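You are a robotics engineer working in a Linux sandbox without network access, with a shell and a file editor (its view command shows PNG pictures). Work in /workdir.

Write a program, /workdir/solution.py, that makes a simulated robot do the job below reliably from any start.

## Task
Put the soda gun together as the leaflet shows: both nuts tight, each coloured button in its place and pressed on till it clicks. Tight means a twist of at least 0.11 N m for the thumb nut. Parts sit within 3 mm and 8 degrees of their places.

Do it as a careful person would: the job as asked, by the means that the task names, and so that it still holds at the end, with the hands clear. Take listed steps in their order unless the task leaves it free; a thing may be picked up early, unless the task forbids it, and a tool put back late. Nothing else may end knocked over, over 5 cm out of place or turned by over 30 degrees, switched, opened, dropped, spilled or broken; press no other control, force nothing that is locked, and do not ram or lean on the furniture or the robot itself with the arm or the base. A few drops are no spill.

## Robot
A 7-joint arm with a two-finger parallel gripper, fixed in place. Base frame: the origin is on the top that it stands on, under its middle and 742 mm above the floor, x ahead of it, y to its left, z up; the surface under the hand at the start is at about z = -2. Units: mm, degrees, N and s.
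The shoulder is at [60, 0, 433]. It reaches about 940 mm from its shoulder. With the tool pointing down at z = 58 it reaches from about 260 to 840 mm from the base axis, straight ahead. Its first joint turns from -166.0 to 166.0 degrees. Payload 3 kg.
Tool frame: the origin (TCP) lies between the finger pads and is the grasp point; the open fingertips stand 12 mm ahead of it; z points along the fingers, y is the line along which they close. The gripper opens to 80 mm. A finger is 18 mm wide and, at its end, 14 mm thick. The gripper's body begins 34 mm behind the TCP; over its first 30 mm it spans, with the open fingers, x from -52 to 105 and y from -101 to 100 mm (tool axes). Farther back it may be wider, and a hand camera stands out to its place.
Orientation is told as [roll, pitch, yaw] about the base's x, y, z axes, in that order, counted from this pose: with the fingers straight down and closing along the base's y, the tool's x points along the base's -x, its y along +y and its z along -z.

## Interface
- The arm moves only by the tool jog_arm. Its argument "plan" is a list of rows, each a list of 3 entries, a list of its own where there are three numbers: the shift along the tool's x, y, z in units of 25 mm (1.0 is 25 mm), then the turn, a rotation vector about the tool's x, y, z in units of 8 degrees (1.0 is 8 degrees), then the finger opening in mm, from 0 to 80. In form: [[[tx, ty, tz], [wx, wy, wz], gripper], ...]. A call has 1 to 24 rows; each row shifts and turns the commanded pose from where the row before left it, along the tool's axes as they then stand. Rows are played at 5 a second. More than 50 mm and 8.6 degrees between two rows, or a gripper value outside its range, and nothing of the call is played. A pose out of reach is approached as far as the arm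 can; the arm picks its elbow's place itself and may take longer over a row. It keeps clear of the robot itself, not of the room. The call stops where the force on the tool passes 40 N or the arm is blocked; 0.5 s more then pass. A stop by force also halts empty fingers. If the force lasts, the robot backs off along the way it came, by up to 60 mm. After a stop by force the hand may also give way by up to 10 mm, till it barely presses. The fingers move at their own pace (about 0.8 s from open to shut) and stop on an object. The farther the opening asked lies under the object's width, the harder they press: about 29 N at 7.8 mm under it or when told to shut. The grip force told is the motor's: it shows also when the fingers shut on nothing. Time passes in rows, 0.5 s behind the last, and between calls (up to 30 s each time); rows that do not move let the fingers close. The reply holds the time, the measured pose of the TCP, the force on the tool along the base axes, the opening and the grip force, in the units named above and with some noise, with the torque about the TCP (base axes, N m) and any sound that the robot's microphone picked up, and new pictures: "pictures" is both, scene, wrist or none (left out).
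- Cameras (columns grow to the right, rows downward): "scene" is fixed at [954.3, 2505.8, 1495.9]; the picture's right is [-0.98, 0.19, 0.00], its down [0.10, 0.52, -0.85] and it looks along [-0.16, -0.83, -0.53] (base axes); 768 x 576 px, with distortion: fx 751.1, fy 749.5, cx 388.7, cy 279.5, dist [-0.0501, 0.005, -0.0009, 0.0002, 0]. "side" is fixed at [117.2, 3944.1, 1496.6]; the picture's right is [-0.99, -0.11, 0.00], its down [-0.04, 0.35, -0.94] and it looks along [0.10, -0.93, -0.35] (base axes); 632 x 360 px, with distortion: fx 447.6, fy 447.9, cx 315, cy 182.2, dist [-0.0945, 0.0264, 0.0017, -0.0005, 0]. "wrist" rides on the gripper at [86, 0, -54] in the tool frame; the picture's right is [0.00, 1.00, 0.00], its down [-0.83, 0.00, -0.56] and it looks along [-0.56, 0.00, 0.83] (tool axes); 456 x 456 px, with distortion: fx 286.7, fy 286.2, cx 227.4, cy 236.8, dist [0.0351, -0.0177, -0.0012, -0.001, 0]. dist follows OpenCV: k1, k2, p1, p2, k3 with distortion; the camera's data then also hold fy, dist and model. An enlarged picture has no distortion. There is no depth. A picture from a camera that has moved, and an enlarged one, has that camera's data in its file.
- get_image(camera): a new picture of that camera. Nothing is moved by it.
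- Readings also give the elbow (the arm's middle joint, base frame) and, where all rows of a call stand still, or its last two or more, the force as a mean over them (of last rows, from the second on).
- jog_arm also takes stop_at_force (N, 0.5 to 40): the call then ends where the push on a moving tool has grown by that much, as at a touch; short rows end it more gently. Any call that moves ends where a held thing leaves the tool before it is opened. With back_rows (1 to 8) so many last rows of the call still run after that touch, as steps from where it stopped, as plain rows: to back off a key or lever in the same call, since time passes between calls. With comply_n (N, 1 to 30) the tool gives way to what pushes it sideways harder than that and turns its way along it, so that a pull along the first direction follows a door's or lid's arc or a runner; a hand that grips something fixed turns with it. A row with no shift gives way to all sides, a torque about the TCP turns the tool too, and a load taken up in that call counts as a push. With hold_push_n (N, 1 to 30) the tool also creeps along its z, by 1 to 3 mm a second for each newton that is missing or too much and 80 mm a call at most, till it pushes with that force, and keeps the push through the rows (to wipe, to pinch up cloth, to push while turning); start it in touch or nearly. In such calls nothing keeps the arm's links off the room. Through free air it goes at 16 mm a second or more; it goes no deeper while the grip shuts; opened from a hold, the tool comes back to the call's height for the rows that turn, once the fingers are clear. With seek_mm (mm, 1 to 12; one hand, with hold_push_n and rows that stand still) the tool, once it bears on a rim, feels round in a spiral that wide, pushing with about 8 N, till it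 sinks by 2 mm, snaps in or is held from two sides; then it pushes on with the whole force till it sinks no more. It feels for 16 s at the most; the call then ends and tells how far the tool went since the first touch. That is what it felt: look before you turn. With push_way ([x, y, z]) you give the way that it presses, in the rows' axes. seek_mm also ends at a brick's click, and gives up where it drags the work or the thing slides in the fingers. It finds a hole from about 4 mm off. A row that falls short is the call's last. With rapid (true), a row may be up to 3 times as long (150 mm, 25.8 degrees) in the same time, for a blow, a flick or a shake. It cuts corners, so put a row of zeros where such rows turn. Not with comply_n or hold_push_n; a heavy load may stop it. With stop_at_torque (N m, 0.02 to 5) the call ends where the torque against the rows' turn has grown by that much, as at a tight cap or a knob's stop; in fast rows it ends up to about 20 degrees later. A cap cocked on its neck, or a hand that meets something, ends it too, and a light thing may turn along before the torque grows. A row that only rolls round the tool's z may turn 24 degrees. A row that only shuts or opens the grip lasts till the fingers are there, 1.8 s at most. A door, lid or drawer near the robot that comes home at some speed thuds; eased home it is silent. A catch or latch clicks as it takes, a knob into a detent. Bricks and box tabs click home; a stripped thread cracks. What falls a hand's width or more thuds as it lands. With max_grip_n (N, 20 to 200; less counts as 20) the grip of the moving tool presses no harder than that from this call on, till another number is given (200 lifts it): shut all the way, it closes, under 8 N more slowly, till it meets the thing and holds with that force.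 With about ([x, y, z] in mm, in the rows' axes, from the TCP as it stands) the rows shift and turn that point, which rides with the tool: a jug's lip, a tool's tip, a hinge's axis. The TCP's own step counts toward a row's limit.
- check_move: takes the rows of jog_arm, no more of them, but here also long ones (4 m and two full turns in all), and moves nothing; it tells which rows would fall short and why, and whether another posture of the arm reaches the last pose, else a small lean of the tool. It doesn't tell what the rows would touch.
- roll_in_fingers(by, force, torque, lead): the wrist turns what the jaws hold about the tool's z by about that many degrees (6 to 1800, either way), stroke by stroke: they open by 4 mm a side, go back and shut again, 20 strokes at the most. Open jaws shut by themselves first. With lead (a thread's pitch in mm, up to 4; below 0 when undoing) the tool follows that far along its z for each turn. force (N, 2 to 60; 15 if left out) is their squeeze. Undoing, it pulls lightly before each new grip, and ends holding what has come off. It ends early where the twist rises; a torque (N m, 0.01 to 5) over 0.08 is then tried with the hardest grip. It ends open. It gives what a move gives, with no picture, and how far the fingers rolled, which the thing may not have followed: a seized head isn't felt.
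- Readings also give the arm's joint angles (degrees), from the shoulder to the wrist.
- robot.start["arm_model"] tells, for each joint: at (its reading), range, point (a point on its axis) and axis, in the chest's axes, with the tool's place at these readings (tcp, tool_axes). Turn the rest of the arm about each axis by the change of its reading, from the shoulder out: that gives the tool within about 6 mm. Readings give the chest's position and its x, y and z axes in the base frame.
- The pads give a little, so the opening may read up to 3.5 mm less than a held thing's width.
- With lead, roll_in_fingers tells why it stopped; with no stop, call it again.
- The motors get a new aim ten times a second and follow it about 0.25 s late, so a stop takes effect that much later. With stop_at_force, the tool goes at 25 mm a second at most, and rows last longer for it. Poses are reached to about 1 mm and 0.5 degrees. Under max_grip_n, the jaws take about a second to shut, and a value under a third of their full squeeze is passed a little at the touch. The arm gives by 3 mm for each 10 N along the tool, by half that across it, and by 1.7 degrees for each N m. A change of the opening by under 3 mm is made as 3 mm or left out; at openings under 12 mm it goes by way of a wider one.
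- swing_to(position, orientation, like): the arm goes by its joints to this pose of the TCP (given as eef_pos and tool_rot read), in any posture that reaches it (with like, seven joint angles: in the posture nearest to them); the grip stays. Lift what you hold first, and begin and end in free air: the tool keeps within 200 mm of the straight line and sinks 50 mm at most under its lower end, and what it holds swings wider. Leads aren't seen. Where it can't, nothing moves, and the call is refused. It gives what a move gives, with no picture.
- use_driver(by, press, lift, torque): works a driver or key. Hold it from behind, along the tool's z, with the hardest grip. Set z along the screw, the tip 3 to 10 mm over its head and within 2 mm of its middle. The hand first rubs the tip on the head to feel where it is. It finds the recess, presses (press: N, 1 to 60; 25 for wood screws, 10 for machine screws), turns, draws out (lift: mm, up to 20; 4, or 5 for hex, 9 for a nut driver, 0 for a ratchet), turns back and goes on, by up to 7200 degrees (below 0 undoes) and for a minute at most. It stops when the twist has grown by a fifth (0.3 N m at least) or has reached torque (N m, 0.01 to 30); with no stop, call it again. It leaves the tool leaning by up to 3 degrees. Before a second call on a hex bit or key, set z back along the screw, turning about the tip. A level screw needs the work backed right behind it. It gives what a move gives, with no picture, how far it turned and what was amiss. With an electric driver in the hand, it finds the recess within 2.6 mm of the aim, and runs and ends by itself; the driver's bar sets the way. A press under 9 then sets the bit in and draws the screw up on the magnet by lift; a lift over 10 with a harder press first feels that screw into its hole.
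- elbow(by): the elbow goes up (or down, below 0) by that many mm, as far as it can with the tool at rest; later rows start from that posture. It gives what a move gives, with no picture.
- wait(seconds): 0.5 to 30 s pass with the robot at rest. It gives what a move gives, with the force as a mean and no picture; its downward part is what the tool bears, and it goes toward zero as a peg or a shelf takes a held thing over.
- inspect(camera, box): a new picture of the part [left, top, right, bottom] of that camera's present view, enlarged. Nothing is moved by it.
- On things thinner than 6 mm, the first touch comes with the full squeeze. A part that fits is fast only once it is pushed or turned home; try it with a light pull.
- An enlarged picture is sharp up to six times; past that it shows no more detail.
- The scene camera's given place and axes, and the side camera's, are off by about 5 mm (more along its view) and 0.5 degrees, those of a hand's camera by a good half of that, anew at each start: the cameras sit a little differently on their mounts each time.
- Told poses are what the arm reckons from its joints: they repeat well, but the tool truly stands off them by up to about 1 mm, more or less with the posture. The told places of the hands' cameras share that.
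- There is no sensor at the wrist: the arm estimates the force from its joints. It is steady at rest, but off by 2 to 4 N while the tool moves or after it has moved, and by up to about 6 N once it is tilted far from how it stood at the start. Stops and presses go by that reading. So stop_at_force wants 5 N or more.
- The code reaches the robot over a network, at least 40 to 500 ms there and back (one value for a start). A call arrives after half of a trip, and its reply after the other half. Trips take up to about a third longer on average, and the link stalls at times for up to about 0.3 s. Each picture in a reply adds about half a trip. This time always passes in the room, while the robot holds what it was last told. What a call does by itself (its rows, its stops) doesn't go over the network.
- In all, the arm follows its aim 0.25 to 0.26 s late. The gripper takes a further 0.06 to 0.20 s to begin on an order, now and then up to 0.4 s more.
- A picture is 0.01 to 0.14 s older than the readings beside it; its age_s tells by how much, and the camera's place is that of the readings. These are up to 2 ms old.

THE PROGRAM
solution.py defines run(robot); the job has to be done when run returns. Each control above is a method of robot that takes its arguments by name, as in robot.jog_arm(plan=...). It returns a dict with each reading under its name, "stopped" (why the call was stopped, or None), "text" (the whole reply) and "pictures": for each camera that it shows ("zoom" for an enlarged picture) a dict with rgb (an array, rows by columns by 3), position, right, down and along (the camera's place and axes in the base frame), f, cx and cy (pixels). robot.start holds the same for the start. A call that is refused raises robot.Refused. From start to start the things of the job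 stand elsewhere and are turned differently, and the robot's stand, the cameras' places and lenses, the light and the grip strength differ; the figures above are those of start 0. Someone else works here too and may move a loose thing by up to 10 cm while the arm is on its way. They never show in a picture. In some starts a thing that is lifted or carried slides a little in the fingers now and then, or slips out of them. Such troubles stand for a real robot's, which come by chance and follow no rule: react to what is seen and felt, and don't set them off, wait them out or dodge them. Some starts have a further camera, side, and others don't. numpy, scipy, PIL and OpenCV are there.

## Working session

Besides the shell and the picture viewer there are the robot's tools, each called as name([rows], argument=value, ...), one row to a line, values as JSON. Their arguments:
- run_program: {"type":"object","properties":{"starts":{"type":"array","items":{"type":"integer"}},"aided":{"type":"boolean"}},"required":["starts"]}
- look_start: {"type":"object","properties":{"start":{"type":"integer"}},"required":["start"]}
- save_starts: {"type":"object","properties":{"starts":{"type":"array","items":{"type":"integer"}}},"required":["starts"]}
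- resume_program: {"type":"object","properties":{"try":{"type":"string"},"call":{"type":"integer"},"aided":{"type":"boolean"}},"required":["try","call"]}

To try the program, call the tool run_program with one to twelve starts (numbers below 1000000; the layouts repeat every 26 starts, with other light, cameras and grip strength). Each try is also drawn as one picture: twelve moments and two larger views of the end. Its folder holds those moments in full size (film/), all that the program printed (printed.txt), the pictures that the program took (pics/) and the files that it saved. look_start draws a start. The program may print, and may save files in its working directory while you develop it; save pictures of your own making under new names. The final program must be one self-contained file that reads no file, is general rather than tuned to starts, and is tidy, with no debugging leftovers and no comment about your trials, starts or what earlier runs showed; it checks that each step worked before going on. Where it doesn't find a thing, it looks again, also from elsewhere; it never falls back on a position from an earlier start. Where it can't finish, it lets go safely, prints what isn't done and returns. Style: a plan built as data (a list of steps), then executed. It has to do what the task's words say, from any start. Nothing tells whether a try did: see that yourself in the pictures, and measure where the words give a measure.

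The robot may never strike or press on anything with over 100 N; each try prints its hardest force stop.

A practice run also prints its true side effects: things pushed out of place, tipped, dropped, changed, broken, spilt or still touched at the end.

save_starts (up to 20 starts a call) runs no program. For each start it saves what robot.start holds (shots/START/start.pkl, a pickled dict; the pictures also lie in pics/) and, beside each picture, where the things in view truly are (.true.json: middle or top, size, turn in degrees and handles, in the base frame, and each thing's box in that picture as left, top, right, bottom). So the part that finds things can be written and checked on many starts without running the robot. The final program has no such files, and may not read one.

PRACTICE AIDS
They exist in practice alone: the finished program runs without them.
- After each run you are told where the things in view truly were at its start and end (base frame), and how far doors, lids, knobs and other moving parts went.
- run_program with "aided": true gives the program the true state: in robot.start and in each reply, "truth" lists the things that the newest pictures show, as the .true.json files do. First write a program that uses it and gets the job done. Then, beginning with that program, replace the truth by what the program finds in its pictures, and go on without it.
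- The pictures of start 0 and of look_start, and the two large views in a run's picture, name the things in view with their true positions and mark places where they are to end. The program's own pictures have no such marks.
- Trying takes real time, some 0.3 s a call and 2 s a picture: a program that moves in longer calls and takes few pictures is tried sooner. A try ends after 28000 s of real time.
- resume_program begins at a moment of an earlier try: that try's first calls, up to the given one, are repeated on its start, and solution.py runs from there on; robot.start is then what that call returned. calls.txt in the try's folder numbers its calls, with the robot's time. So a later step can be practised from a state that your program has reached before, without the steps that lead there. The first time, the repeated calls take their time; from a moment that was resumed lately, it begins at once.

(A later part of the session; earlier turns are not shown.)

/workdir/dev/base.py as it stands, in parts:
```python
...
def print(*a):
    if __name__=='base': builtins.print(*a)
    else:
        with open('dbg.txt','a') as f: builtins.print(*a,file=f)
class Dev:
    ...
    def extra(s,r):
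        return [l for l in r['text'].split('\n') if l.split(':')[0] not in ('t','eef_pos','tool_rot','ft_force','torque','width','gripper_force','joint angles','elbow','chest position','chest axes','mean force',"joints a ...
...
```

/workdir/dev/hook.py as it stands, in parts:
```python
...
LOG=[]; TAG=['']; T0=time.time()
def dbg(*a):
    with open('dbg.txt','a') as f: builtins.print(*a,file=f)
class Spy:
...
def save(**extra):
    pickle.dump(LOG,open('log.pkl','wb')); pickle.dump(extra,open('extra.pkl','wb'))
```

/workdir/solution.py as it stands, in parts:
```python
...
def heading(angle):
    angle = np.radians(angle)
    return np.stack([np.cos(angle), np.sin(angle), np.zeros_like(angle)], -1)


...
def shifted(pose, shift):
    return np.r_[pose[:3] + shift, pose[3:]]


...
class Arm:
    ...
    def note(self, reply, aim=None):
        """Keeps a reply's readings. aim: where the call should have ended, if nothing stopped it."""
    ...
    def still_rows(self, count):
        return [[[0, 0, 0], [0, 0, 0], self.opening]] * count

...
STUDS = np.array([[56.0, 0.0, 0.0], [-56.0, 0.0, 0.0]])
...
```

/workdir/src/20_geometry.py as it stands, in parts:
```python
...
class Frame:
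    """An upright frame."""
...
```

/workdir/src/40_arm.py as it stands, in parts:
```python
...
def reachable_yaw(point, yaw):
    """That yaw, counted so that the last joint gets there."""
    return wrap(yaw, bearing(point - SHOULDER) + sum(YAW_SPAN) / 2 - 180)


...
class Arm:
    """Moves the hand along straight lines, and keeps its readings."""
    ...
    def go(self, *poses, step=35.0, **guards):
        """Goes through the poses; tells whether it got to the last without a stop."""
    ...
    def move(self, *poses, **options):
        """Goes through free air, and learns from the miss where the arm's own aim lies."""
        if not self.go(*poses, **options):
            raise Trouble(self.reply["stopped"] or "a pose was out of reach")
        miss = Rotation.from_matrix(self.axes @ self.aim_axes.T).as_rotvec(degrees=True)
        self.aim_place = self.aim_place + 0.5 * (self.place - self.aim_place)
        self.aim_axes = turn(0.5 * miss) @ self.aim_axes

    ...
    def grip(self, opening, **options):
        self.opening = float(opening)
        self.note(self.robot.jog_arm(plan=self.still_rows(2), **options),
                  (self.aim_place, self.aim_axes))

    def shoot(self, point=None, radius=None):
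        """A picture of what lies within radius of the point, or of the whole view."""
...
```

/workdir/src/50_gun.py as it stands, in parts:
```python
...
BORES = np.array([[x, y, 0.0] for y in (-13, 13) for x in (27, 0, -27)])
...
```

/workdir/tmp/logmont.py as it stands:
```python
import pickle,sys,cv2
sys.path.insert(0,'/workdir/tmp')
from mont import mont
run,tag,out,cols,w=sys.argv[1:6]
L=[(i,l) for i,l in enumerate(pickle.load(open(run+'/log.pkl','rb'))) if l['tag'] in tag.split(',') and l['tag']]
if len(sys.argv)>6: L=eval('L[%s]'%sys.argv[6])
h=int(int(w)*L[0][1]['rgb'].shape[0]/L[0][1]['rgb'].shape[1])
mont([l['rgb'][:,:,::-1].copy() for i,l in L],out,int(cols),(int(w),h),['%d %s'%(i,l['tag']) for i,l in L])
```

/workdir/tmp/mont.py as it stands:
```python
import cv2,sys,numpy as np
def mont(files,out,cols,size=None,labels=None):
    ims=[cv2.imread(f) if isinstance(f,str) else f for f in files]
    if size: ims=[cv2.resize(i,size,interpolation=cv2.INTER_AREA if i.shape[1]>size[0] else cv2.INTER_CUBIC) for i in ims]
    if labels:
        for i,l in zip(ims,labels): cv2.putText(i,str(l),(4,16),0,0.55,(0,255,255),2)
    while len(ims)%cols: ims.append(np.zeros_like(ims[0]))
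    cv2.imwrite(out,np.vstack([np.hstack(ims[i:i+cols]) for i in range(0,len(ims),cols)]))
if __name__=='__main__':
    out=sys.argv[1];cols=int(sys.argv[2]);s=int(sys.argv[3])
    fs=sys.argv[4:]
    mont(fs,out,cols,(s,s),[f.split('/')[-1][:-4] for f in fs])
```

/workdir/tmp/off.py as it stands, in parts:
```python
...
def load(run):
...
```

```bash
cd /workdir && python -c "
import pickle; ex=pickle.load(open('runs/009_start0/extra.pkl','rb')); print(ex)"
cat > dev/phys.py <<'E'

GUN=None
def setup(robot):
    robot=Spy(robot); arm=Arm(robot)
    ex=pickle.load(open('/workdir/runs/009_start0/extra.pkl','rb')) if False else None
    return robot,arm
def over(arm,xy,yaw,z=200):
    p=arm.pose
    arm.move(np.r_[p[:2],max(p[2],z),p[3:]],np.r_[xy[:2],z,reachable_yaw(np.r_[xy[:2],0],yaw),0])
def at(arm,z): 
    return np.r_[arm.goal[:2],z,arm.goal[3:]]
def pick(arm,xy,z,yaw,w,**k):
    arm.opening=w; over(arm,xy,yaw)
    y=reachable_yaw(np.r_[xy[:2],0],yaw)
    arm.move(np.r_[xy[:2],z+45,y,0]); TAG[0]='hover'; arm.shoot(np.r_[xy[:2],z-10],40)
    arm.go(np.r_[xy[:2],z,y,0],step=15); TAG[0]='down'; arm.shoot(np.r_[xy[:2],z-10],40)
    arm.grip(0,**k); arm.move(np.r_[xy[:2],200,y,0]); TAG[0]='held'; arm.shoot(arm.place-[0,0,10],40)
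E
cat > dev/e5.py <<'E'
def run(robot):
    robot,arm=setup(robot)
    gun=Frame(np.array(GO),GY); arm.mount=np.array(MO)
    try:
        V=[((436,318),1,gun.yaw-90),((292,264),-2,42),((538,188),-2,gun.yaw+90),((632,416),-2,150),((520,474),-2,100),((469,642),-2,54)]
        for i,((xy,z0,yaw),b) in enumerate(zip(V,BORES)):
            pick(arm,np.array(xy,float),z0+34,yaw,24)
            t=gun.at(b); y=gun.yaw+45
            over(arm,t,y); y=reachable_yaw(t,y)
            arm.move(np.r_[t+[0,0,34+4],y,0]); TAG[0]='above'; arm.shoot(t+[0,0,10],50)
            dbg('INSERT',t)
            arm.go(np.r_[t+[0,0,13],y,0],step=2,stop_at_force=10)
            TAG[0]='in'; arm.shoot(t+[0,0,10],50)
            arm.grip(18); arm.move(np.r_[t+[0,0,50],y,0]); TAG[0]='after'; arm.shoot(t+[0,0,10],50)
    except Exception as e:
        import traceback; dbg(traceback.format_exc()); print('FAIL',e)
    save(mount=arm.mount,gun=(gun.origin,gun.yaw))
E
```

```text
{'mount': array([-0.03112613, -3.80781299, -1.28542405, -0.3649693 ,  0.04862237,
       -0.07616707]), 'gun': (array([501.66273658, 317.7360571 ,  66.51821175]), np.float64(50.92956888796137))}
```

```bash
cd /workdir && sed -i 's/((436,318),1,gun.yaw-90)/((436,318),1,gun.yaw+90)/' dev/e5.py && cat >> dev/phys.py <<'E'
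MO=[-0.03112613, -3.80781299, -1.28542405, -0.3649693 ,  0.04862237,-0.07616707]; GO=[501.66273658, 317.7360571 ,  67.5]; GY=50.93
E
cat src/[1-5]*.py dev/hook.py dev/phys.py dev/e5.py > solution.py
```

```text
(no output)
```

run_program(starts=[0], aided=true)

```text
start 0: the program ran to its end; ended at 114 s after 96 calls; force stops 0; side effects: none; picture: runs/011_start0/film.png
truly, at the start (base frame, mm): valve middle [632.0, 416.0, 16.0], turned 126.0 degrees; valve middle [520.0, 474.0, 16.0], turned 172.0 degrees; valve middle [469.0, 642.0, 16.0], turned -37.0 degrees; valve middle [538.0, 188.0, 16.0], turned 121.0 degrees; valve middle [292.0, 264.0, 16.0], turned -176.0 degrees; valve middle [436.0, 318.0, 19.0], turned -65.0 degrees; button plate middle [694.0, 355.0, 14.0], turned -116.0 degrees; thumb nut middle [346.0, 393.0, 8.0], turned -31.0 degrees; thumb nut middle [371.0, 10.0, 8.0], turned -76.0 degrees; red button middle [619.0, 146.0, 5.0], turned 176.0 degrees; white button middle [352.0, 62.0, 5.0], turned -130.0 degrees; green button middle [402.0, 365.0, 5.0], turned 43.0 degrees; blue button middle [546.0, 81.0, 5.0], turned -50.0 degrees; leaflet middle [772.0, 62.0, 141.0], turned -134.0 degrees
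truly, at the end (base frame, mm): valve middle [509.0, 347.0, 68.0], turned 72.0 degrees; valve middle [492.0, 326.0, 68.0], turned 158.0 degrees; valve middle [476.0, 305.0, 68.0], turned 5.0 degrees; valve middle [496.0, 288.0, 68.0], turned 68.0 degrees; valve middle [513.0, 309.0, 68.0], turned -122.0 degrees; valve middle [530.0, 330.0, 68.0], turned -110.0 degrees; button plate middle [694.0, 355.0, 14.0], turned -116.0 degrees; thumb nut middle [346.0, 393.0, 8.0], turned -31.0 degrees; green button middle [402.0, 365.0, 5.0], turned 43.0 degrees; plate rest middle [694.0, 355.0, 5.0], turned -116.0 degrees; valve stand middle [605.0, 499.0, 5.0], turned -132.0 degrees; leaflet middle [772.0, 62.0, 141.0], turned -134.0 degrees
```

```bash
cd /workdir && grep -v pic runs/011_start0/dbg.txt | grep -A3 -B3 INSERT | cut -c1-330 | head -50; python tmp/logmont.py runs/011_start0 hover,down,held,above,in,after tmp/a.png 6 300 :18
```

```text
   #7 11.0 jog5 g0  [436.3, 317.9, 200.3] [0.1, 0.0, 141.0] F [0.0, 0.7, -0.6] Tz -0.28 w 9.0 29.2 q [49, 15, -8, 138, 5, 26, -104]
   #9 13.4 jog8 g0  [528.6, 330.1, 200.3] [-0.1, -0.1, 96.0] F [0.0, -0.2, 0.1] Tz -0.07 w 9.0 28.8 q [50, 25, -15, 122, 11, 33, -69]
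   #10 14.7 jog3 g0  [528.9, 331.0, 105.8] [0.0, 0.0, 95.6] F [-0.4, -1.0, -0.1] Tz -0.25 w 9.0 28.8 q [47, 38, -11, 118, 17, 24, -72]
INSERT [528.77 330.5   67.5 ]
   #12 18.4 jog13 g0 {'stop_at_force': 10} [529.3, 330.3, 84.1] [0.1, 0.0, 96.1] F [0.1, -1.2, 1.4] Tz -0.01 w 9.0 28.8 q [46, 41, -9, 117, 17, 22, -72] stopped in row 13: the force on the tool changed by as much as was asked; the commanded pose now lies on the row's line, as far along as the tool got
   #14 19.9 jog2 g18  [529.3, 330.4, 84.1] [0.1, 0.1, 96.1] F [0.3, -1.1, 0.7] Tz 0.01 w 17.9 0.1 q [46, 41, -9, 117, 17, 22, -72]
   #15 20.7 jog1 g18  [527.5, 330.7, 117.0] [0.0, 0.0, 95.6] F [0.1, 0.8, 0.0] Tz -0.35 w 17.9 0.0 q [47, 36, -11, 119, 15, 25, -71]
--
   #23 30.1 jog5 g0  [291.4, 263.9, 200.1] [-0.1, -0.1, 42.0] F [0.5, 0.9, -1.3] Tz -0.24 w 8.8 28.7 q [78, -1, -30, 164, -3, 16, 9]
   #25 32.8 jog9 g0  [512.4, 309.7, 199.1] [0.2, -0.2, 95.9] F [0.6, 0.6, 0.5] Tz -0.19 w 8.8 28.8 q [56, 23, -21, 127, 16, 31, -73]
   #26 34.0 jog3 g0  [511.6, 309.1, 105.8] [-0.1, 0.0, 95.8] F [0.9, 0.0, 1.1] Tz -0.08 w 8.8 29.5 q [52, 36, -15, 123, 24, 22, -78]
INSERT [511.76 309.54  67.5 ]
   #28 37.5 jog13 g0 {'stop_at_force': 10} [512.4, 309.8, 83.6] [-0.1, -0.1, 95.8] F [-1.1, -1.7, 8.0] Tz -0.1 w 8.8 28.4 q [50, 39, -13, 122, 24, 20, -79]
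   #30 39.3 jog2 g18  [512.3, 309.9, 83.5] [0.0, 0.0, 95.8] F [0.8, -0.1, 0.6] Tz -0.11 w 17.9 0.0 q [50, 39, -13, 122, 24, 20, -78]
   #31 40.3 jog2 g18  [511.9, 309.3, 118.2] [-0.1, 0.0, 95.8] F [0.5, -0.1, -0.4] Tz -0.11 w 17.9 0.0 q [52, 34, -15, 124, 22, 23, -77]
--
   #39 49.3 jog5 g0  [538.0, 188.7, 200.7] [0.3, 0.0, 141.1] F [0.4, 0.1, 0.3] Tz -0.26 w 9.1 28.9 q [39, 18, -17, 134, 11, 28, -127]
   #41 51.9 jog8 g0  [495.0, 289.2, 199.9] [-0.2, -0.1, 95.9] F [1.0, 0.3, 0.4] Tz -0.07 w 9.1 28.8 q [57, 20, -22, 132, 15, 29, -73]
   #42 53.1 jog3 g0  [495.0, 288.5, 105.5] [-0.1, -0.1, 96.0] F [-0.6, 0.2, 0.9] Tz 0.02 w 9.0 28.6 q [51, 34, -14, 128, 25, 19, -80]
INSERT [494.74 288.58  67.5 ]
   #44 54.9 jog13 g0 {'stop_at_force': 10} [494.9, 288.5, 99.9] [-0.1, -0.1, 96.0] F [0.0, -0.6, 1.4] Tz -0.05 w 9.0 28.6 q [51, 35, -14, 128, 25, 18, -80] stopped in row 5: the force on the tool changed by as much as was asked; the commanded pose now lies on the row's line, as far along as the tool got
   #46 56.3 jog2 g18  [494.9, 288.5, 99.9] [-0.1, -0.1, 96.0] F [0.0, -0.6, 1.6] Tz -0.06 w 17.9 0.1 q [51, 35, -14, 128, 25, 18, -80]
   #47 57.2 jog1 g18  [494.5, 289.1, 118.0] [-0.1, 0.0, 96.0] F [-0.5, 0.2, -0.9] Tz -0.25 w 17.9 0.0 q [52, 32, -15, 129, 24, 20, -79]
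--
   #55 66.6 jog5 g0  [631.6, 415.2, 199.8] [0.2, 0.1, 149.9] F [0.8, 0.7, 0.2] Tz -0.31 w 9.0 28.9 q [44, 44, -10, 88, 9, 48, -119]
   #57 69.4 jog9 g0  [508.0, 347.3, 200.0] [-0.1, -0.1, 95.7] F [0.6, 0.0, 0.2] Tz -0.02 w 9.0 28.4 q [60, 26, -21, 123, 17, 33, -69]
   #58 70.7 jog3 g0  [509.2, 347.5, 105.0] [0.0, 0.0, 95.9] F [-0.1, 0.3, 0.4] Tz 0.08 w 9.0 29.1 q [54, 38, -14, 119, 22, 24, -73]
INSERT [508.59 346.89  67.5 ]
   #60 74.6 jog13 g0 {'stop_at_force': 10} [508.7, 347.0, 83.6] [0.1, 0.1, 95.9] F [-0.4, -0.5, 1.6] Tz -0.06 w 9.0 28.8 q [54, 41, -14, 118, 24, 22, -75] stopped in row 13: the force on the tool changed by as much as was asked; the commanded pose now lies on the row's line, as far along as the tool got
   #62 76.1 jog2 g18  [508.6, 347.0, 83.5] [0.1, 0.1, 95.9] F [-0.4, -0.1, 0.9] Tz -0.06 w 17.9 0.1 q [54, 41, -14, 118, 24, 22, -75]
   #63 76.9 jog1 g18  [507.9, 346.5, 117.5] [0.1, 0.0, 95.9] F [0.4, 0.2, 0.4] Tz -0.19 w 17.9 0.2 q [55, 36, -15, 120, 22, 25, -73]
--
   #71 85.5 jog5 g0  [520.4, 473.6, 200.8] [0.0, 0.0, 100.1] F [0.1, 0.2, -0.2] Tz -0.29 w 9.0 29.3 q [62, 38, -17, 101, 16, 43, -64]
   #73 87.5 jog6 g0  [491.5, 325.3, 199.1] [0.0, -0.3, 96.0] F [-0.1, 0.3, 0.2] Tz -0.15 w 9.0 29.3 q [59, 22, -21, 128, 16, 30, -70]
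   #74 89.0 jog3 g0  [492.2, 325.8, 104.6] [0.1, 0.1, 96.0] F [0.0, 0.9, 0.0] Tz -0.02 w 9.0 29.2 q [55, 36, -15, 124, 24, 21, -76]
INSERT [491.57 325.93  67.5 ]
   #76 90.9 jog13 g0 {'stop_at_force': 10} [491.9, 326.5, 100.9] [0.1, 0.1, 96.0] F [0.1, 0.8, 1.1] Tz 0.06 w 9.0 29.2 q [54, 36, -14, 124, 24, 21, -76] stopped in row 5: the force on the tool changed by as much as was asked; the commanded pose now lies on the row's line, as far along as the tool got
   #78 92.5 jog2 g18  [492.0, 326.4, 100.9] [0.1, 0.2, 96.0] F [0.5, 0.8, 0.6] Tz 0.04 w 17.9 0.1 q [54, 36, -14, 124, 24, 21, -76]
   #79 93.3 jog1 g18  [491.0, 325.0, 116.8] [0.0, 0.1, 96.0] F [0.3, -0.2, 0.5] Tz -0.2 w 17.9 0.0 q [55, 34, -15, 125, 23, 22, -75]
--
   #87 103.2 jog5 g0  [468.4, 641.3, 198.7] [0.0, 0.0, 54.3] F [-0.2, -1.5, -0.6] Tz -0.03 w 9.0 29.2 q [71, 57, -22, 67, 21, 58, -6]
   #89 106.4 jog11 g0  [474.0, 304.5, 200.2] [0.0, 0.1, 96.0] F [0.1, 1.2, 0.7] Tz -0.15 w 9.0 28.6 q [62, 19, -24, 134, 16, 28, -71]
   #90 107.6 jog3 g0  [474.4, 305.6, 104.8] [0.0, 0.0, 96.0] F [0.3, -0.8, 1.2] Tz 0.14 w 9.0 29.4 q [54, 33, -14, 130, 24, 18, -77]
INSERT [474.55 304.97  67.5 ]
   #92 111.4 jog13 g0 {'stop_at_force': 10} [475.0, 305.4, 83.7] [0.0, 0.0, 96.0] F [-0.2, 0.8, 1.6] Tz 0.13 w 9.0 28.9 q [52, 36, -11, 128, 25, 16, -78] stopped in row 13: the force on the tool changed by as much as was asked; the commanded pose now lies on the row's line, as far along as the tool got
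   #94 112.9 jog2 g18  [474.9, 305.5, 83.6] [0.0, 0.0, 95.5] F [-0.1, 1.0, 1.2] Tz 0.07 w 17.9 0.0 q [52, 36, -12, 128, 25, 16, -77]
   #95 113.7 jog1 g18  [473.7, 305.1, 117.6] [-0.1, 0.0, 95.5] F [0.3, -0.6, 0.0] Tz -0.3 w 17.9 0.0 q [54, 31, -14, 131, 23, 19, -75]
```

View /workdir/tmp/a.png

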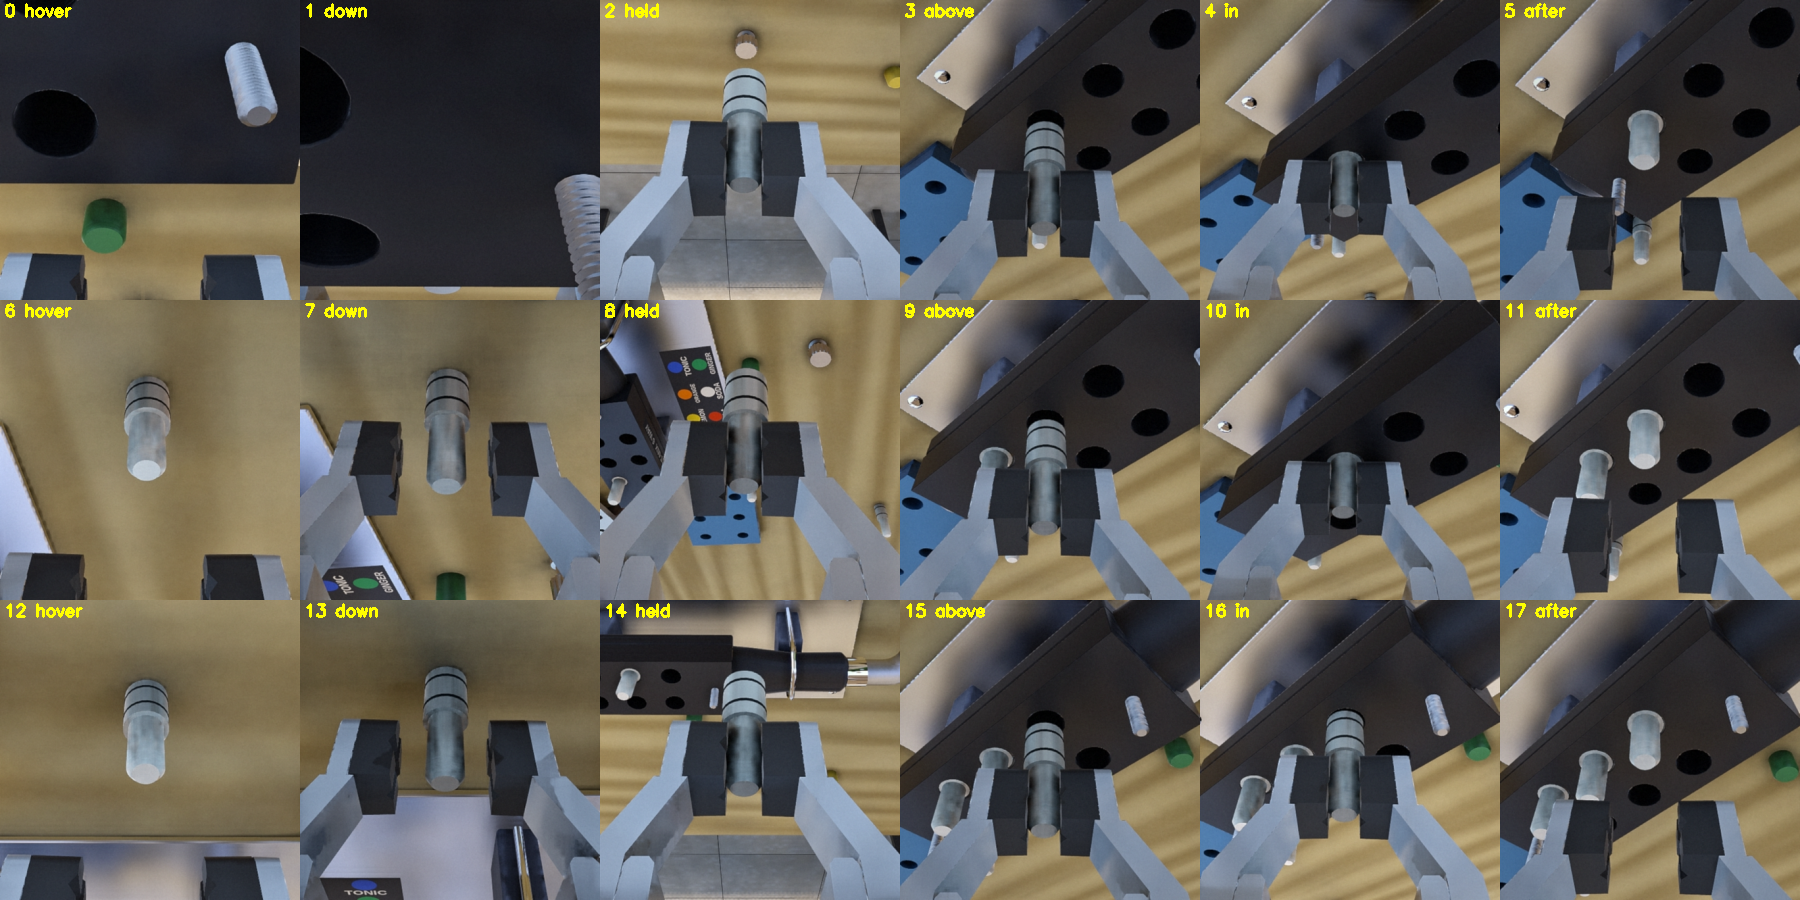

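```bash
cd /workdir && cat > dev/e6.py <<'E'
def run(robot):
    robot,arm=setup(robot)
    gun=Frame(np.array(GO),GY); arm.mount=np.array(MO)
    try:
        pick(arm,np.array([694.,355]),24,64,70)
        TAG[0]='held'; arm.shoot()
        t=gun.origin; y=gun.yaw
        over(arm,t,y); arm.move(np.r_[t+[0,0,13+18+5],y,0]); TAG[0]='above'; arm.shoot()
        dbg('PLATE')
        arm.go(np.r_[t+[0,0,10],y,0],step=2,stop_at_force=10)
        TAG[0]='in'; arm.shoot()
        arm.grip(70); arm.move(np.r_[t+[0,0,70],y,0]); TAG[0]='after'; arm.shoot()
        for xy,s in (((346,393),STUDS[0]),((371,10),STUDS[1])):
            pick(arm,np.array(xy,float),-2+25.5,90,34)
            t=gun.at(s); y=gun.yaw
            over(arm,t,y); arm.move(np.r_[t+[0,0,15+25.5+5],y,0]); TAG[0]='above'; arm.shoot(t+[0,0,20],40)
            dbg('NUT',t)
            arm.go(np.r_[t+[0,0,28],y,0],step=1.5,stop_at_force=7)
            TAG[0]='in'; arm.shoot(t+[0,0,20],40)
            for k in range(4):
                r=robot.roll_in_fingers(by=900,lead=0.8,torque=0.2); arm.note(r); dbg(r['text'])
                TAG[0]='roll'; arm.shoot(t+[0,0,20],40)
                dbg([x for x in LOG[-1]['truth'] if x['name']=='thumb nut'])
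                if r['stopped']: break
            arm.opening=30
            arm.move(shifted(arm.pose,[0,0,50])); TAG[0]='after'; arm.shoot(t+[0,0,20],40)
    except Exception as e:
        import traceback; dbg(traceback.format_exc()); print('FAIL',e)
    save(mount=arm.mount,gun=(gun.origin,gun.yaw))
E
cat src/[1-5]*.py dev/hook.py dev/phys.py dev/e6.py > solution.py
```

```text
(no output)
```

resume_program(try="011_start0", call=96, aided=true)

```text
start 0: the program ran to its end; ended at 547 s after 62 calls; force stops 0; side effects: none; picture: runs/012_start0/film.png
truly, at the start (base frame, mm): valve middle [632.0, 416.0, 16.0], turned 126.0 degrees; valve middle [520.0, 474.0, 16.0], turned 172.0 degrees; valve middle [469.0, 642.0, 16.0], turned -37.0 degrees; valve middle [538.0, 188.0, 16.0], turned 121.0 degrees; valve middle [292.0, 264.0, 16.0], turned -176.0 degrees; valve middle [436.0, 318.0, 19.0], turned -65.0 degrees; button plate middle [694.0, 355.0, 14.0], turned -116.0 degrees; thumb nut middle [346.0, 393.0, 8.0], turned -31.0 degrees; thumb nut middle [371.0, 10.0, 8.0], turned -76.0 degrees; red button middle [619.0, 146.0, 5.0], turned 176.0 degrees; white button middle [352.0, 62.0, 5.0], turned -130.0 degrees; green button middle [402.0, 365.0, 5.0], turned 43.0 degrees; blue button middle [546.0, 81.0, 5.0], turned -50.0 degrees; leaflet middle [772.0, 62.0, 141.0], turned -134.0 degrees
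truly, at the end (base frame, mm): valve middle [509.0, 347.0, 68.0], turned 72.0 degrees; valve middle [492.0, 326.0, 68.0], turned 158.0 degrees; valve middle [476.0, 305.0, 68.0], turned 5.0 degrees; valve middle [496.0, 288.0, 68.0], turned 68.0 degrees; valve middle [513.0, 309.0, 68.0], turned -122.0 degrees; valve middle [530.0, 330.0, 68.0], turned -110.0 degrees; button plate middle [502.0, 317.0, 71.0], turned -130.0 degrees; thumb nut middle [537.0, 361.0, 84.0], turned -71.0 degrees; thumb nut middle [467.0, 274.0, 84.0], turned 73.0 degrees; green button middle [402.0, 365.0, 5.0], turned 43.0 degrees; plate rest middle [694.0, 355.0, 5.0], turned -116.0 degrees; valve stand middle [605.0, 499.0, 5.0], turned -132.0 degrees; leaflet middle [772.0, 62.0, 141.0], turned -134.0 degrees
```

```bash
cd /workdir && grep -v pic runs/012_start0/dbg.txt | grep -v -E '^(t:|eef|tool_rot|ft_f|torque|width|gripper_f|joint|elbow|chest)' | cut -c1-420 | head -70; python tmp/logmont.py runs/012_start0 hover,down,held,above,in,after,roll tmp/a.png 6 300 :18
```

```text
   #1 116.8 jog10 g70  [694.1, 355.0, 199.9] [0.3, 0.1, 64.0] F [0.0, 0.1, 1.0] Tz -0.16 w 70.3 0.1 q [47, 50, -24, 80, 23, 54, -46]
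   #2 118.4 jog4 g70  [694.2, 355.6, 68.7] [0.2, 0.0, 64.1] F [-0.1, 0.1, 1.0] Tz -0.05 w 70.3 0.0 q [44, 65, -20, 73, 27, 45, -48]
   #4 119.8 jog3 g70  [695.0, 355.1, 25.3] [-0.4, -0.2, 64.2] F [-0.5, 0.2, -0.5] Tz -0.05 w 70.3 0.0 q [43, 71, -19, 68, 27, 43, -47]
   #6 122.0 jog2 g0  [694.5, 355.4, 24.3] [-0.4, -0.1, 64.1] F [-0.1, 0.3, -0.8] Tz -0.09 w 51.7 28.7 q [43, 71, -19, 68, 27, 43, -47]
   #7 123.8 jog6 g0  [693.3, 354.3, 199.8] [-0.3, 0.0, 64.1] F [-0.1, 0.5, -0.8] Tz -0.22 w 51.7 28.5 q [48, 50, -24, 81, 23, 52, -46]
   #10 126.2 jog7 g0  [501.2, 317.9, 199.8] [-0.2, -0.2, 50.9] F [0.1, 1.5, -0.6] Tz 0.01 w 51.7 28.2 q [66, 24, -29, 127, 22, 32, -30]
   #11 127.5 jog3 g0  [501.6, 318.1, 103.4] [-0.1, -0.2, 51.0] F [0.3, 0.1, -1.4] Tz -0.04 w 51.7 28.8 q [60, 38, -21, 123, 33, 23, -38]
PLATE
   #13 131.2 jog13 g0 {'stop_at_force': 10} [502.3, 318.0, 81.5] [-0.2, -0.3, 50.9] F [0.1, 0.9, 0.5] Tz 0.26 w 51.7 29.3 q [58, 41, -18, 122, 35, 21, -39] stopped in row 13: the force on the tool changed by as much as was asked; the commanded pose now lies on the row's line, as far along as the tool got
   #15 132.7 jog2 g70  [501.4, 318.5, 81.2] [0.2, -0.1, 50.9] F [0.8, 0.6, 0.2] Tz 0.18 w 69.7 0.1 q [58, 41, -18, 122, 35, 22, -39]
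   #16 133.7 jog2 g70  [500.8, 318.2, 137.7] [0.4, 0.3, 50.8] F [0.0, 0.6, 0.4] Tz -0.3 w 69.7 0.1 q [62, 33, -23, 125, 29, 27, -35]
   #18 136.2 jog8 g34  [346.3, 392.8, 200.7] [0.3, 0.2, 90.2] F [0.1, -0.6, -0.4] Tz -0.19 w 33.7 0.1 q [76, 15, -20, 139, 12, 26, -45]
   #19 137.8 jog4 g34  [346.0, 393.6, 67.7] [0.0, 0.0, 90.0] F [0.7, 1.0, 0.7] Tz -0.05 w 33.7 0.0 q [66, 36, -8, 133, 26, 11, -55]
   #21 139.2 jog3 g34  [346.0, 393.0, 23.4] [0.0, 0.0, 90.0] F [-0.1, 0.1, -0.2] Tz -0.1 w 33.7 0.0 q [63, 44, -4, 129, 26, 7, -56]
   #23 140.9 jog2 g0  [345.9, 392.9, 23.4] [0.0, 0.0, 90.0] F [0.3, 0.6, -0.1] Tz -0.1 w 17.6 28.8 q [63, 44, -4, 129, 26, 7, -56]
   #24 142.7 jog6 g0  [346.1, 392.3, 199.6] [0.0, 0.0, 90.0] F [-0.1, 0.6, -1.1] Tz -0.18 w 17.6 29.3 q [77, 15, -21, 140, 13, 26, -45]
   #26 145.2 jog7 g0  [537.0, 361.2, 199.4] [0.0, -0.1, 50.8] F [0.4, 0.1, -0.2] Tz -0.05 w 17.6 29.3 q [66, 32, -29, 115, 25, 38, -30]
   #27 146.4 jog3 g0  [537.7, 361.2, 113.4] [-0.1, -0.2, 50.9] F [1.2, 0.2, 1.9] Tz -0.18 w 17.6 29.0 q [60, 42, -22, 112, 30, 30, -33]
NUT [536.96 361.21  67.5 ]
   #29 148.8 jog12 g0 {'stop_at_force': 7} [537.0, 361.8, 104.7] [0.0, -0.1, 50.9] F [0.7, 0.7, 2.2] Tz -0.03 w 17.6 29.1 q [60, 43, -21, 112, 30, 29, -34] stopped in row 8: the force on the tool changed by as much as was asked; the commanded pose now lies on the row's line, as far along as the tool got
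   #31 208.2 roll_in_fingers {'by': 900, 'lead': 0.8, 'torque': 0.2} [536.3, 361.2, 102.6] [-0.2, 0.6, 50.3] F [2.0, 1.0, -0.8] Tz -0.14 w 28.9 0.0 q [34, 40, 2, 113, -4, 26, -10] fingers rolled: 900.0 strokes: 7
mean force: [1.92, 1.16, -0.56]
fingers rolled: 900.0
strokes: 7
[{'name': 'thumb nut', 'centre': [537.0, 361.0, 87.0], 'size': [19.0, 19.0, 19.0], 'yaw': 112.0, 'tilt': 0, 'foot_top_z': [77.0, 96.0]}, {'name': 'thumb nut', 'centre': [371.0, 10.0, 8.0], 'size': [19.0, 19.0, 19.0], 'yaw': -76.0, 'tilt': 0, 'foot_top_z': [-2.0, 17.0]}]
   #33 269.1 roll_in_fingers {'by': 900, 'lead': 0.8, 'torque': 0.2} [537.5, 361.5, 100.7] [-0.6, 1.3, 49.1] F [-0.9, 0.6, -0.8] Tz -0.26 w 28.5 0.0 q [29, 41, 7, 112, -12, 28, -3] fingers rolled: 900.0 strokes: 7
mean force: [-1.44, 0.66, -0.56]
fingers rolled: 900.0
strokes: 7
[{'name': 'thumb nut', 'centre': [537.0, 361.0, 85.0], 'size': [19.0, 19.0, 19.0], 'yaw': -58.0, 'tilt': 0, 'foot_top_z': [75.0, 94.0]}, {'name': 'thumb nut', 'centre': [371.0, 10.0, 8.0], 'size': [19.0, 19.0, 19.0], 'yaw': -76.0, 'tilt': 0, 'foot_top_z': [-2.0, 17.0]}]
   #35 305.5 roll_in_fingers {'by': 900, 'lead': 0.8, 'torque': 0.2} [536.7, 361.7, 99.8] [-0.7, 1.0, 31.0] F [0.0, -0.1, 0.5] Tz -0.09 w 28.3 0.1 q [31, 41, 5, 112, -8, 27, 12] fingers rolled: 376.0 strokes: 5 stopped: the twist at the wrist rose to the torque asked for
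mean force: [0.05, -0.18, 0.51]
fingers rolled: 376.0
strokes: 5
stopped: the twist at the wrist rose to the torque asked for
[{'name': 'thumb nut', 'centre': [537.0, 361.0, 84.0], 'size': [19.0, 19.0, 19.0], 'yaw': -71.0, 'tilt': 0, 'foot_top_z': [74.0, 93.0]}, {'name': 'thumb nut', 'centre': [371.0, 10.0, 8.0], 'size': [19.0, 19.0, 19.0], 'yaw': -76.0, 'tilt': 0, 'foot_top_z': [-2.0, 17.0]}]
   #37 306.8 jog2 g30  [536.3, 361.3, 149.3] [-0.1, 1.0, 31.0] F [0.4, -0.3, -0.3] Tz -0.07 w 28.3 0.0 q [30, 34, 6, 114, -7, 31, 11]
   #39 310.4 jog14 g34  [369.1, 11.2, 201.2] [-0.1, 0.0, 90.0] F [1.3, 1.0, 0.0] Tz 0.03 w 34.3 0.1 q [0, -7, 1, 172, 0, 15, -88]
   #40 311.9 jog4 g34  [370.7, 10.2, 69.0] [-0.1, 0.1, 89.8] F [-0.4, 0.5, -0.2] Tz -0.09 w 34.3 0.0 q [3, 29, -2, 163, -4, -12, -84]
   #42 313.5 jog4 g34  [370.2, 10.2, 23.3] [-0.1, 0.1, 89.8] F [0.1, 0.8, 1.0] Tz 0.06 w 34.3 0.0 q [3, 40, -2, 158, -4, -18, -83]
   #44 315.2 jog2 g0  [370.1, 10.2, 23.5] [-0.1, 0.1, 89.8] F [0.0, 0.8, 1.1] Tz 0.07 w 17.4 29.0 q [3, 40, -2, 158, -4, -18, -83]
   #45 317.0 jog6 g0  [369.2, 10.4, 200.3] [0.0, 0.2, 89.8] F [0.9, -0.3, -1.5] Tz -0.24 w 17.4 29.2 q [-4, -7, 7, 172, 2, 15, -89]
   #47 320.0 jog10 g0  [467.0, 274.6, 200.0] [0.0, 0.1, 51.2] F [0.1, 0.1, 0.2] Tz 0.0 w 17.4 29.0 q [18, 15, 14, 139, -8, 26, -11]
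   #48 321.5 jog3 g0  [467.0, 273.5, 112.5] [0.0, 0.0, 50.6] F [-0.1, -0.2, -1.0] Tz -0.09 w 17.4 29.0 q [23, 29, 8, 136, -15, 15, -5]
NUT [466.37 274.26  67.5 ]
   #50 323.9 jog12 g0 {'stop_at_force': 7} [466.3, 273.9, 106.3] [0.1, 0.1, 50.7] F [0.3, 0.2, -1.6] Tz -0.06 w 17.2 29.2 q [23, 30, 7, 135, -15, 14, -5] stopped in row 8: the force on the tool changed by as much as was asked; the commanded pose now lies on the row's line, as far along as the tool got
   #52 383.7 roll_in_fingers {'by': 900, 'lead': 0.8, 'torque': 0.2} [466.1, 274.2, 104.3] [0.3, 0.0, 50.3] F [1.2, 0.6, 0.7] Tz -0.21 w 28.3 0.1 q [23, 30, 7, 135, -15, 14, -5] fingers rolled: 900.0 strokes: 7
mean force: [1.19, 0.62, 0.89]
fingers rolled: 900.0
strokes: 7
[{'name': 'thumb nut', 'centre': [537.0, 361.0, 84.0], 'size': [19.0, 19.0, 19.0], 'yaw': -71.0, 'tilt': 0, 'foot_top_z': [74.0, 93.0]}, {'name': 'thumb nut', 'centre': [467.0, 274.0, 87.0], 'size': [19.0, 19.0, 19.0], 'yaw': 66.0, 'tilt': 0, 'foot_top_z': [77.0, 96.0]}]
   #54 443.4 roll_in_fingers {'by': 900, 'lead': 0.8, 'torque': 0.2} [466.5, 274.2, 102.0] [0.4, 0.3, 49.2] F [0.9, -0.2, 0.1] Tz -0.18 w 28.3 0.0 q [24, 31, 7, 135, -13, 14, -5] fingers rolled: 900.0 strokes: 7
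mean force: [0.79, -0.07, 0.03]
fingers rolled: 900.0
strokes: 7
[{'name': 'thumb nut', 'centre': [537.0, 361.0, 84.0], 'size': [19.0, 19.0, 19.0], 'yaw': -71.0, 'tilt': 0, 'foot_top_z': [74.0, 93.0]}, {'name': 'thumb nut', 'centre': [467.0, 274.0, 85.0], 'size': [19.0, 19.0, 19.0], 'yaw': -115.0, 'tilt': 0, 'foot_top_z': [75.0, 94.0]}]
   #56 512.3 roll_in_fingers {'by': 900, 'lead': 0.8, 'torque': 0.2} [466.5, 274.2, 100.5] [0.6, 1.2, 3.2] F [0.8, -0.8, 0.9] Tz -0.15 w 28.3 0.0 q [32, 30, 1, 135, 1, 14, 28] fingers rolled: 825.0 strokes: 8
mean force: [0.78, -0.89, 0.93]
fingers rolled: 825.0
strokes: 8
[{'name': 'thumb nut', 'centre': [537.0, 361.0, 84.0], 'size': [19.0, 19.0, 19.0], 'yaw': -71.0, 'tilt': 0, 'foot_top_z': [74.0, 93.0]}, {'name': 'thumb nut', 'centre': [467.0, 274.0, 84.0], 'size': [19.0, 19.0, 19.0], 'yaw': 73.0, 'tilt': 0, 'foot_top_z': [74.0, 93.0]}]
   #58 545.4 roll_in_fingers {'by': 900, 'lead': 0.8, 'torque': 0.2} [466.3, 274.1, 100.1] [1.1, 0.2, 54.8] F [0.5, 0.1, -0.5] Tz 0.0 w 28.3 0.2 q [21, 31, 9, 134, -15, 15, -10] fingers rolled: 128.0 strokes: 5 stopped: the twist at the wrist rose to the torque asked for
mean force: [0.44, 0.19, -0.39]
fingers rolled: 128.0
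strokes: 5
stopped: the twist at the wrist rose to the torque asked for
[{'name': 'thumb nut', 'centre': [537.0, 361.0, 84.0], 'size': [19.0, 19.0, 19.0], 'yaw': -71.0, 'tilt': 0, 'foot_top_z': [74.0, 93.0]}, {'name': 'thumb nut', 'centre': [467.0, 274.0, 84.0], 'size': [19.0, 19.0, 19.0], 'yaw': 73.0, 'tilt': 0, 'foot_top_z': [74.0, 93.0]}]
   #60 546.6 jog2 g30  [466.6, 273.9, 150.2] [0.0, 0.3, 54.8] F [-0.1, -0.2, -1.1] Tz -0.25 w 28.3 0.1 q [20, 23, 11, 137, -13, 20, -10]
```

View /workdir/tmp/a.png

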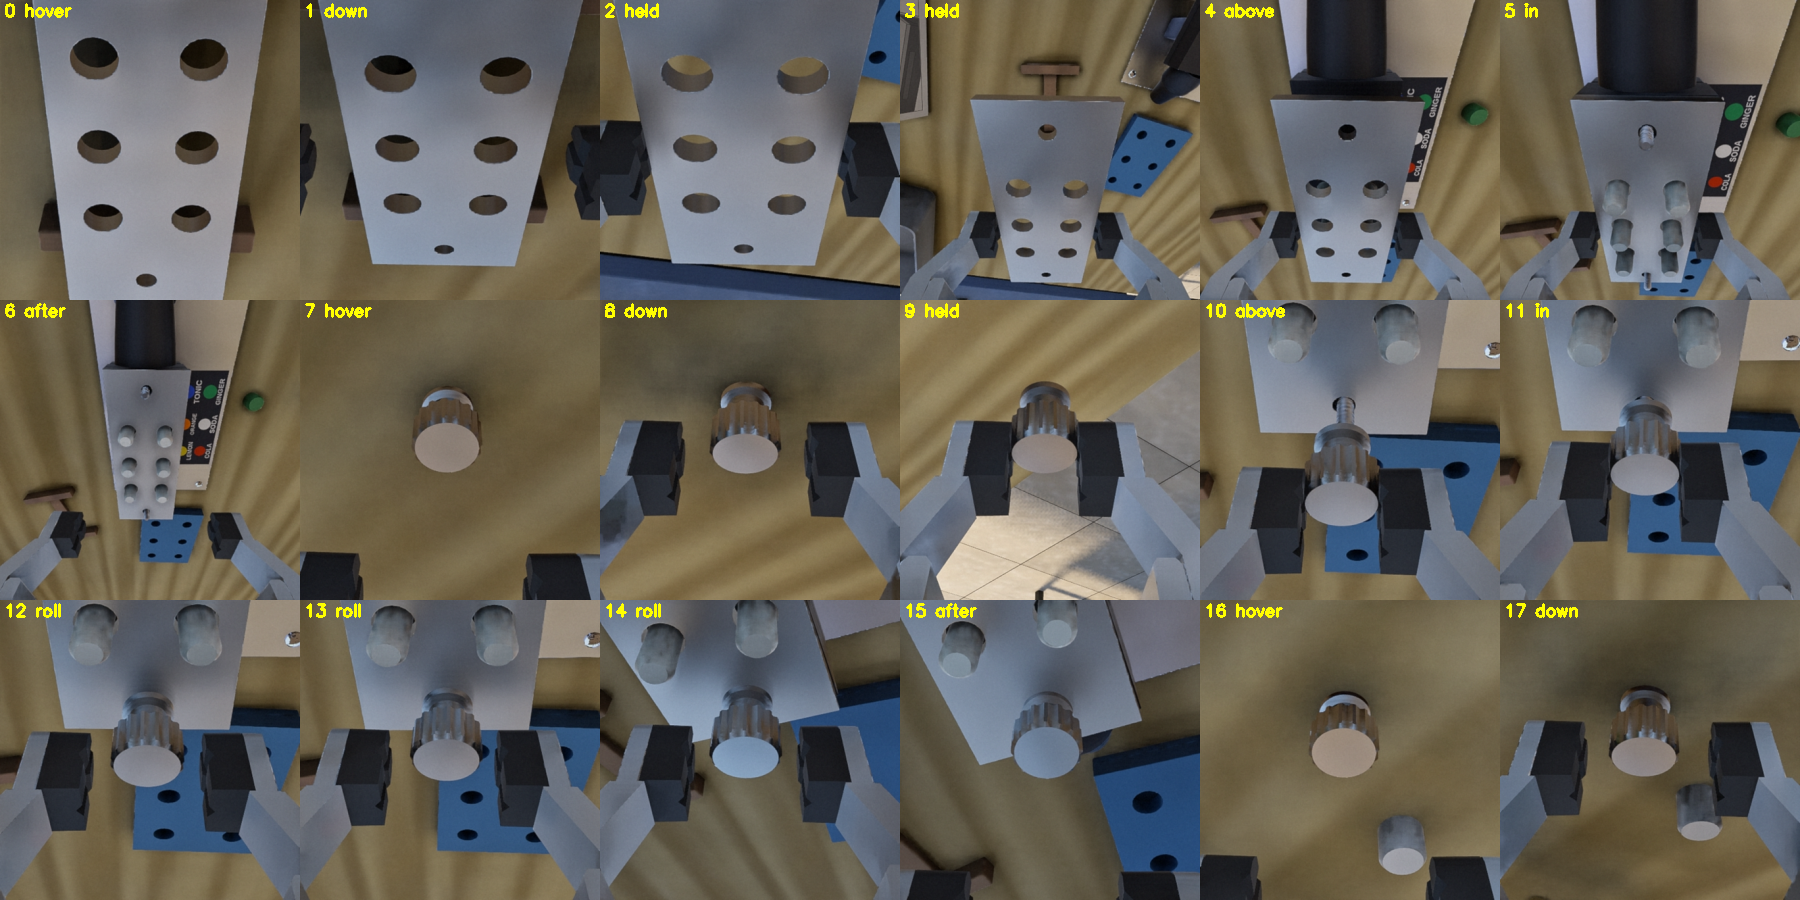

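```bash
cd /workdir && tail -2 runs/012_start0/calls.txt | cut -c1-200; cat > dev/e7.py <<'E'
def run(robot):
    robot,arm=setup(robot)
    gun=Frame(np.array(GO),GY); arm.mount=np.array(MO)
    try:
        B=[((230,315),60),((288,-63),0),((546,81),gun.yaw+90),((619,146),gun.yaw+90),((352,62),20),((402,365),gun.yaw+90)]
        for i,((xy,yaw),b) in enumerate(zip(B,BORES)):
            if i==5: yaw-=180
            if i in (2,3): yaw-=180
            pick(arm,np.array(xy,float),-2+16,yaw,30)
            t=gun.at(b); y=gun.yaw+(46 if b[0]*b[1]<=0 else -46)
            if i==1: t=t+1.2*heading(y)
            if i==4: t=t+2.2*heading(y)
            over(arm,t,y); y=reachable_yaw(t,y)
            arm.move(np.r_[t+[0,0,18+16+5],y,0]); TAG[0]='above'; arm.shoot(t+[0,0,20],40)
            dbg('BUTTON',t)
            arm.go(np.r_[t+[0,0,20],y,0],step=1,stop_at_force=6)
            TAG[0]='in'; arm.shoot(t+[0,0,20],40)
            if i<3:
                arm.go(np.r_[arm.place[:2],t[2]+10,y,0],step=1,stop_at_force=32)
            else:
                arm.note(robot.jog_arm(plan=arm.still_rows(10),hold_push_n=30,seek_mm=3))
            TAG[0]='in'; arm.shoot(t+[0,0,20],40)
            arm.grip(22); arm.move(np.r_[t+[0,0,70],y,0]); TAG[0]='after'; arm.shoot(t+[0,0,20],40)
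            dbg([(x['name'],x['centre'],x['tilt'],x['foot_top_z']) for x in LOG[-1]['truth'] if x['name'].endswith('button') and x['centre'][2]>50])
    except Exception as e:
        import traceback; dbg(traceback.format_exc()); print('FAIL',e)
    save(mount=arm.mount,gun=(gun.origin,gun.yaw))
E
cat src/[1-5]*.py dev/hook.py dev/phys.py dev/e7.py > solution.py
```

```text
157 546.6 s jog_arm
158 546.8 s inspect
```

resume_program(try="012_start0", call=158, aided=true)

```text
start 0: the program ran to its end; ended at 577 s after 20 calls; force stops 0; side effects: none; picture: runs/013_start0/film.png
truly, at the start (base frame, mm): valve middle [632.0, 416.0, 16.0], turned 126.0 degrees; valve middle [520.0, 474.0, 16.0], turned 172.0 degrees; valve middle [469.0, 642.0, 16.0], turned -37.0 degrees; valve middle [538.0, 188.0, 16.0], turned 121.0 degrees; valve middle [292.0, 264.0, 16.0], turned -176.0 degrees; valve middle [436.0, 318.0, 19.0], turned -65.0 degrees; button plate middle [694.0, 355.0, 14.0], turned -116.0 degrees; thumb nut middle [346.0, 393.0, 8.0], turned -31.0 degrees; thumb nut middle [371.0, 10.0, 8.0], turned -76.0 degrees; red button middle [619.0, 146.0, 5.0], turned 176.0 degrees; white button middle [352.0, 62.0, 5.0], turned -130.0 degrees; green button middle [402.0, 365.0, 5.0], turned 43.0 degrees; blue button middle [546.0, 81.0, 5.0], turned -50.0 degrees; leaflet middle [772.0, 62.0, 141.0], turned -134.0 degrees
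truly, at the end (base frame, mm): valve middle [509.0, 347.0, 68.0], turned 72.0 degrees; valve middle [492.0, 326.0, 68.0], turned 158.0 degrees; valve middle [496.0, 288.0, 68.0], turned 68.0 degrees; valve middle [513.0, 309.0, 68.0], turned -122.0 degrees; valve middle [530.0, 330.0, 68.0], turned -108.0 degrees; button plate middle [502.0, 317.0, 71.0], turned -130.0 degrees; thumb nut middle [537.0, 361.0, 84.0], turned -71.0 degrees; thumb nut middle [467.0, 274.0, 84.0], turned 73.0 degrees; yellow button middle [530.0, 330.0, 85.0], turned -72.0 degrees; white button middle [352.0, 62.0, 5.0], turned -130.0 degrees; orange button middle [288.0, -63.0, 5.0], turned -7.0 degrees; green button middle [402.0, 365.0, 5.0], turned 43.0 degrees; blue button middle [546.0, 81.0, 5.0], turned -50.0 degrees
FAIL a pose was out of reach
```

```bash
cd /workdir; grep -v pic runs/013_start0/dbg.txt | grep -A5 BUTTON | sed 's/q \[[^]]*\]//' | cut -c1-520 | head -70; python tmp/logmont.py runs/013_start0 held,above,in,after tmp/a.png 10 190
```

```text
BUTTON [528.77 330.5   67.5 ]
   #12 564.8 jog20 g0 {'stop_at_force': 6} [529.3, 331.6, 95.5] [0.0, -0.1, 96.9] F [0.6, -0.8, 1.3] Tz 0.12 w 15.3 28.9  stopped in row 17: the force on the tool changed by as much as was asked; the commanded pose now lies on the row's line, as far along as the tool got
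   #14 569.6 jog19 g0 {'stop_at_force': 32} [529.3, 331.9, 92.6] [0.0, 0.2, 96.9] F [-0.4, -1.0, 3.7] Tz -0.19 w 15.1 29.1  heard: snap stopped in row 19: the force on the tool changed by as much as was asked; the commanded pose now lies on the row's line, as far along as the tool got
   #16 571.3 jog2 g22  [528.9, 331.3, 91.3] [0.0, 0.3, 96.9] F [0.9, -1.0, 0.7] Tz -0.04 w 22.1 0.1 
   #17 572.4 jog2 g22  [528.5, 329.5, 136.7] [0.2, 0.0, 96.9] F [0.7, -0.4, 0.4] Tz -0.21 w 22.1 0.0 
[('yellow button', [530.0, 330.0, 85.0], 0, [78.0, 91.0])]
```

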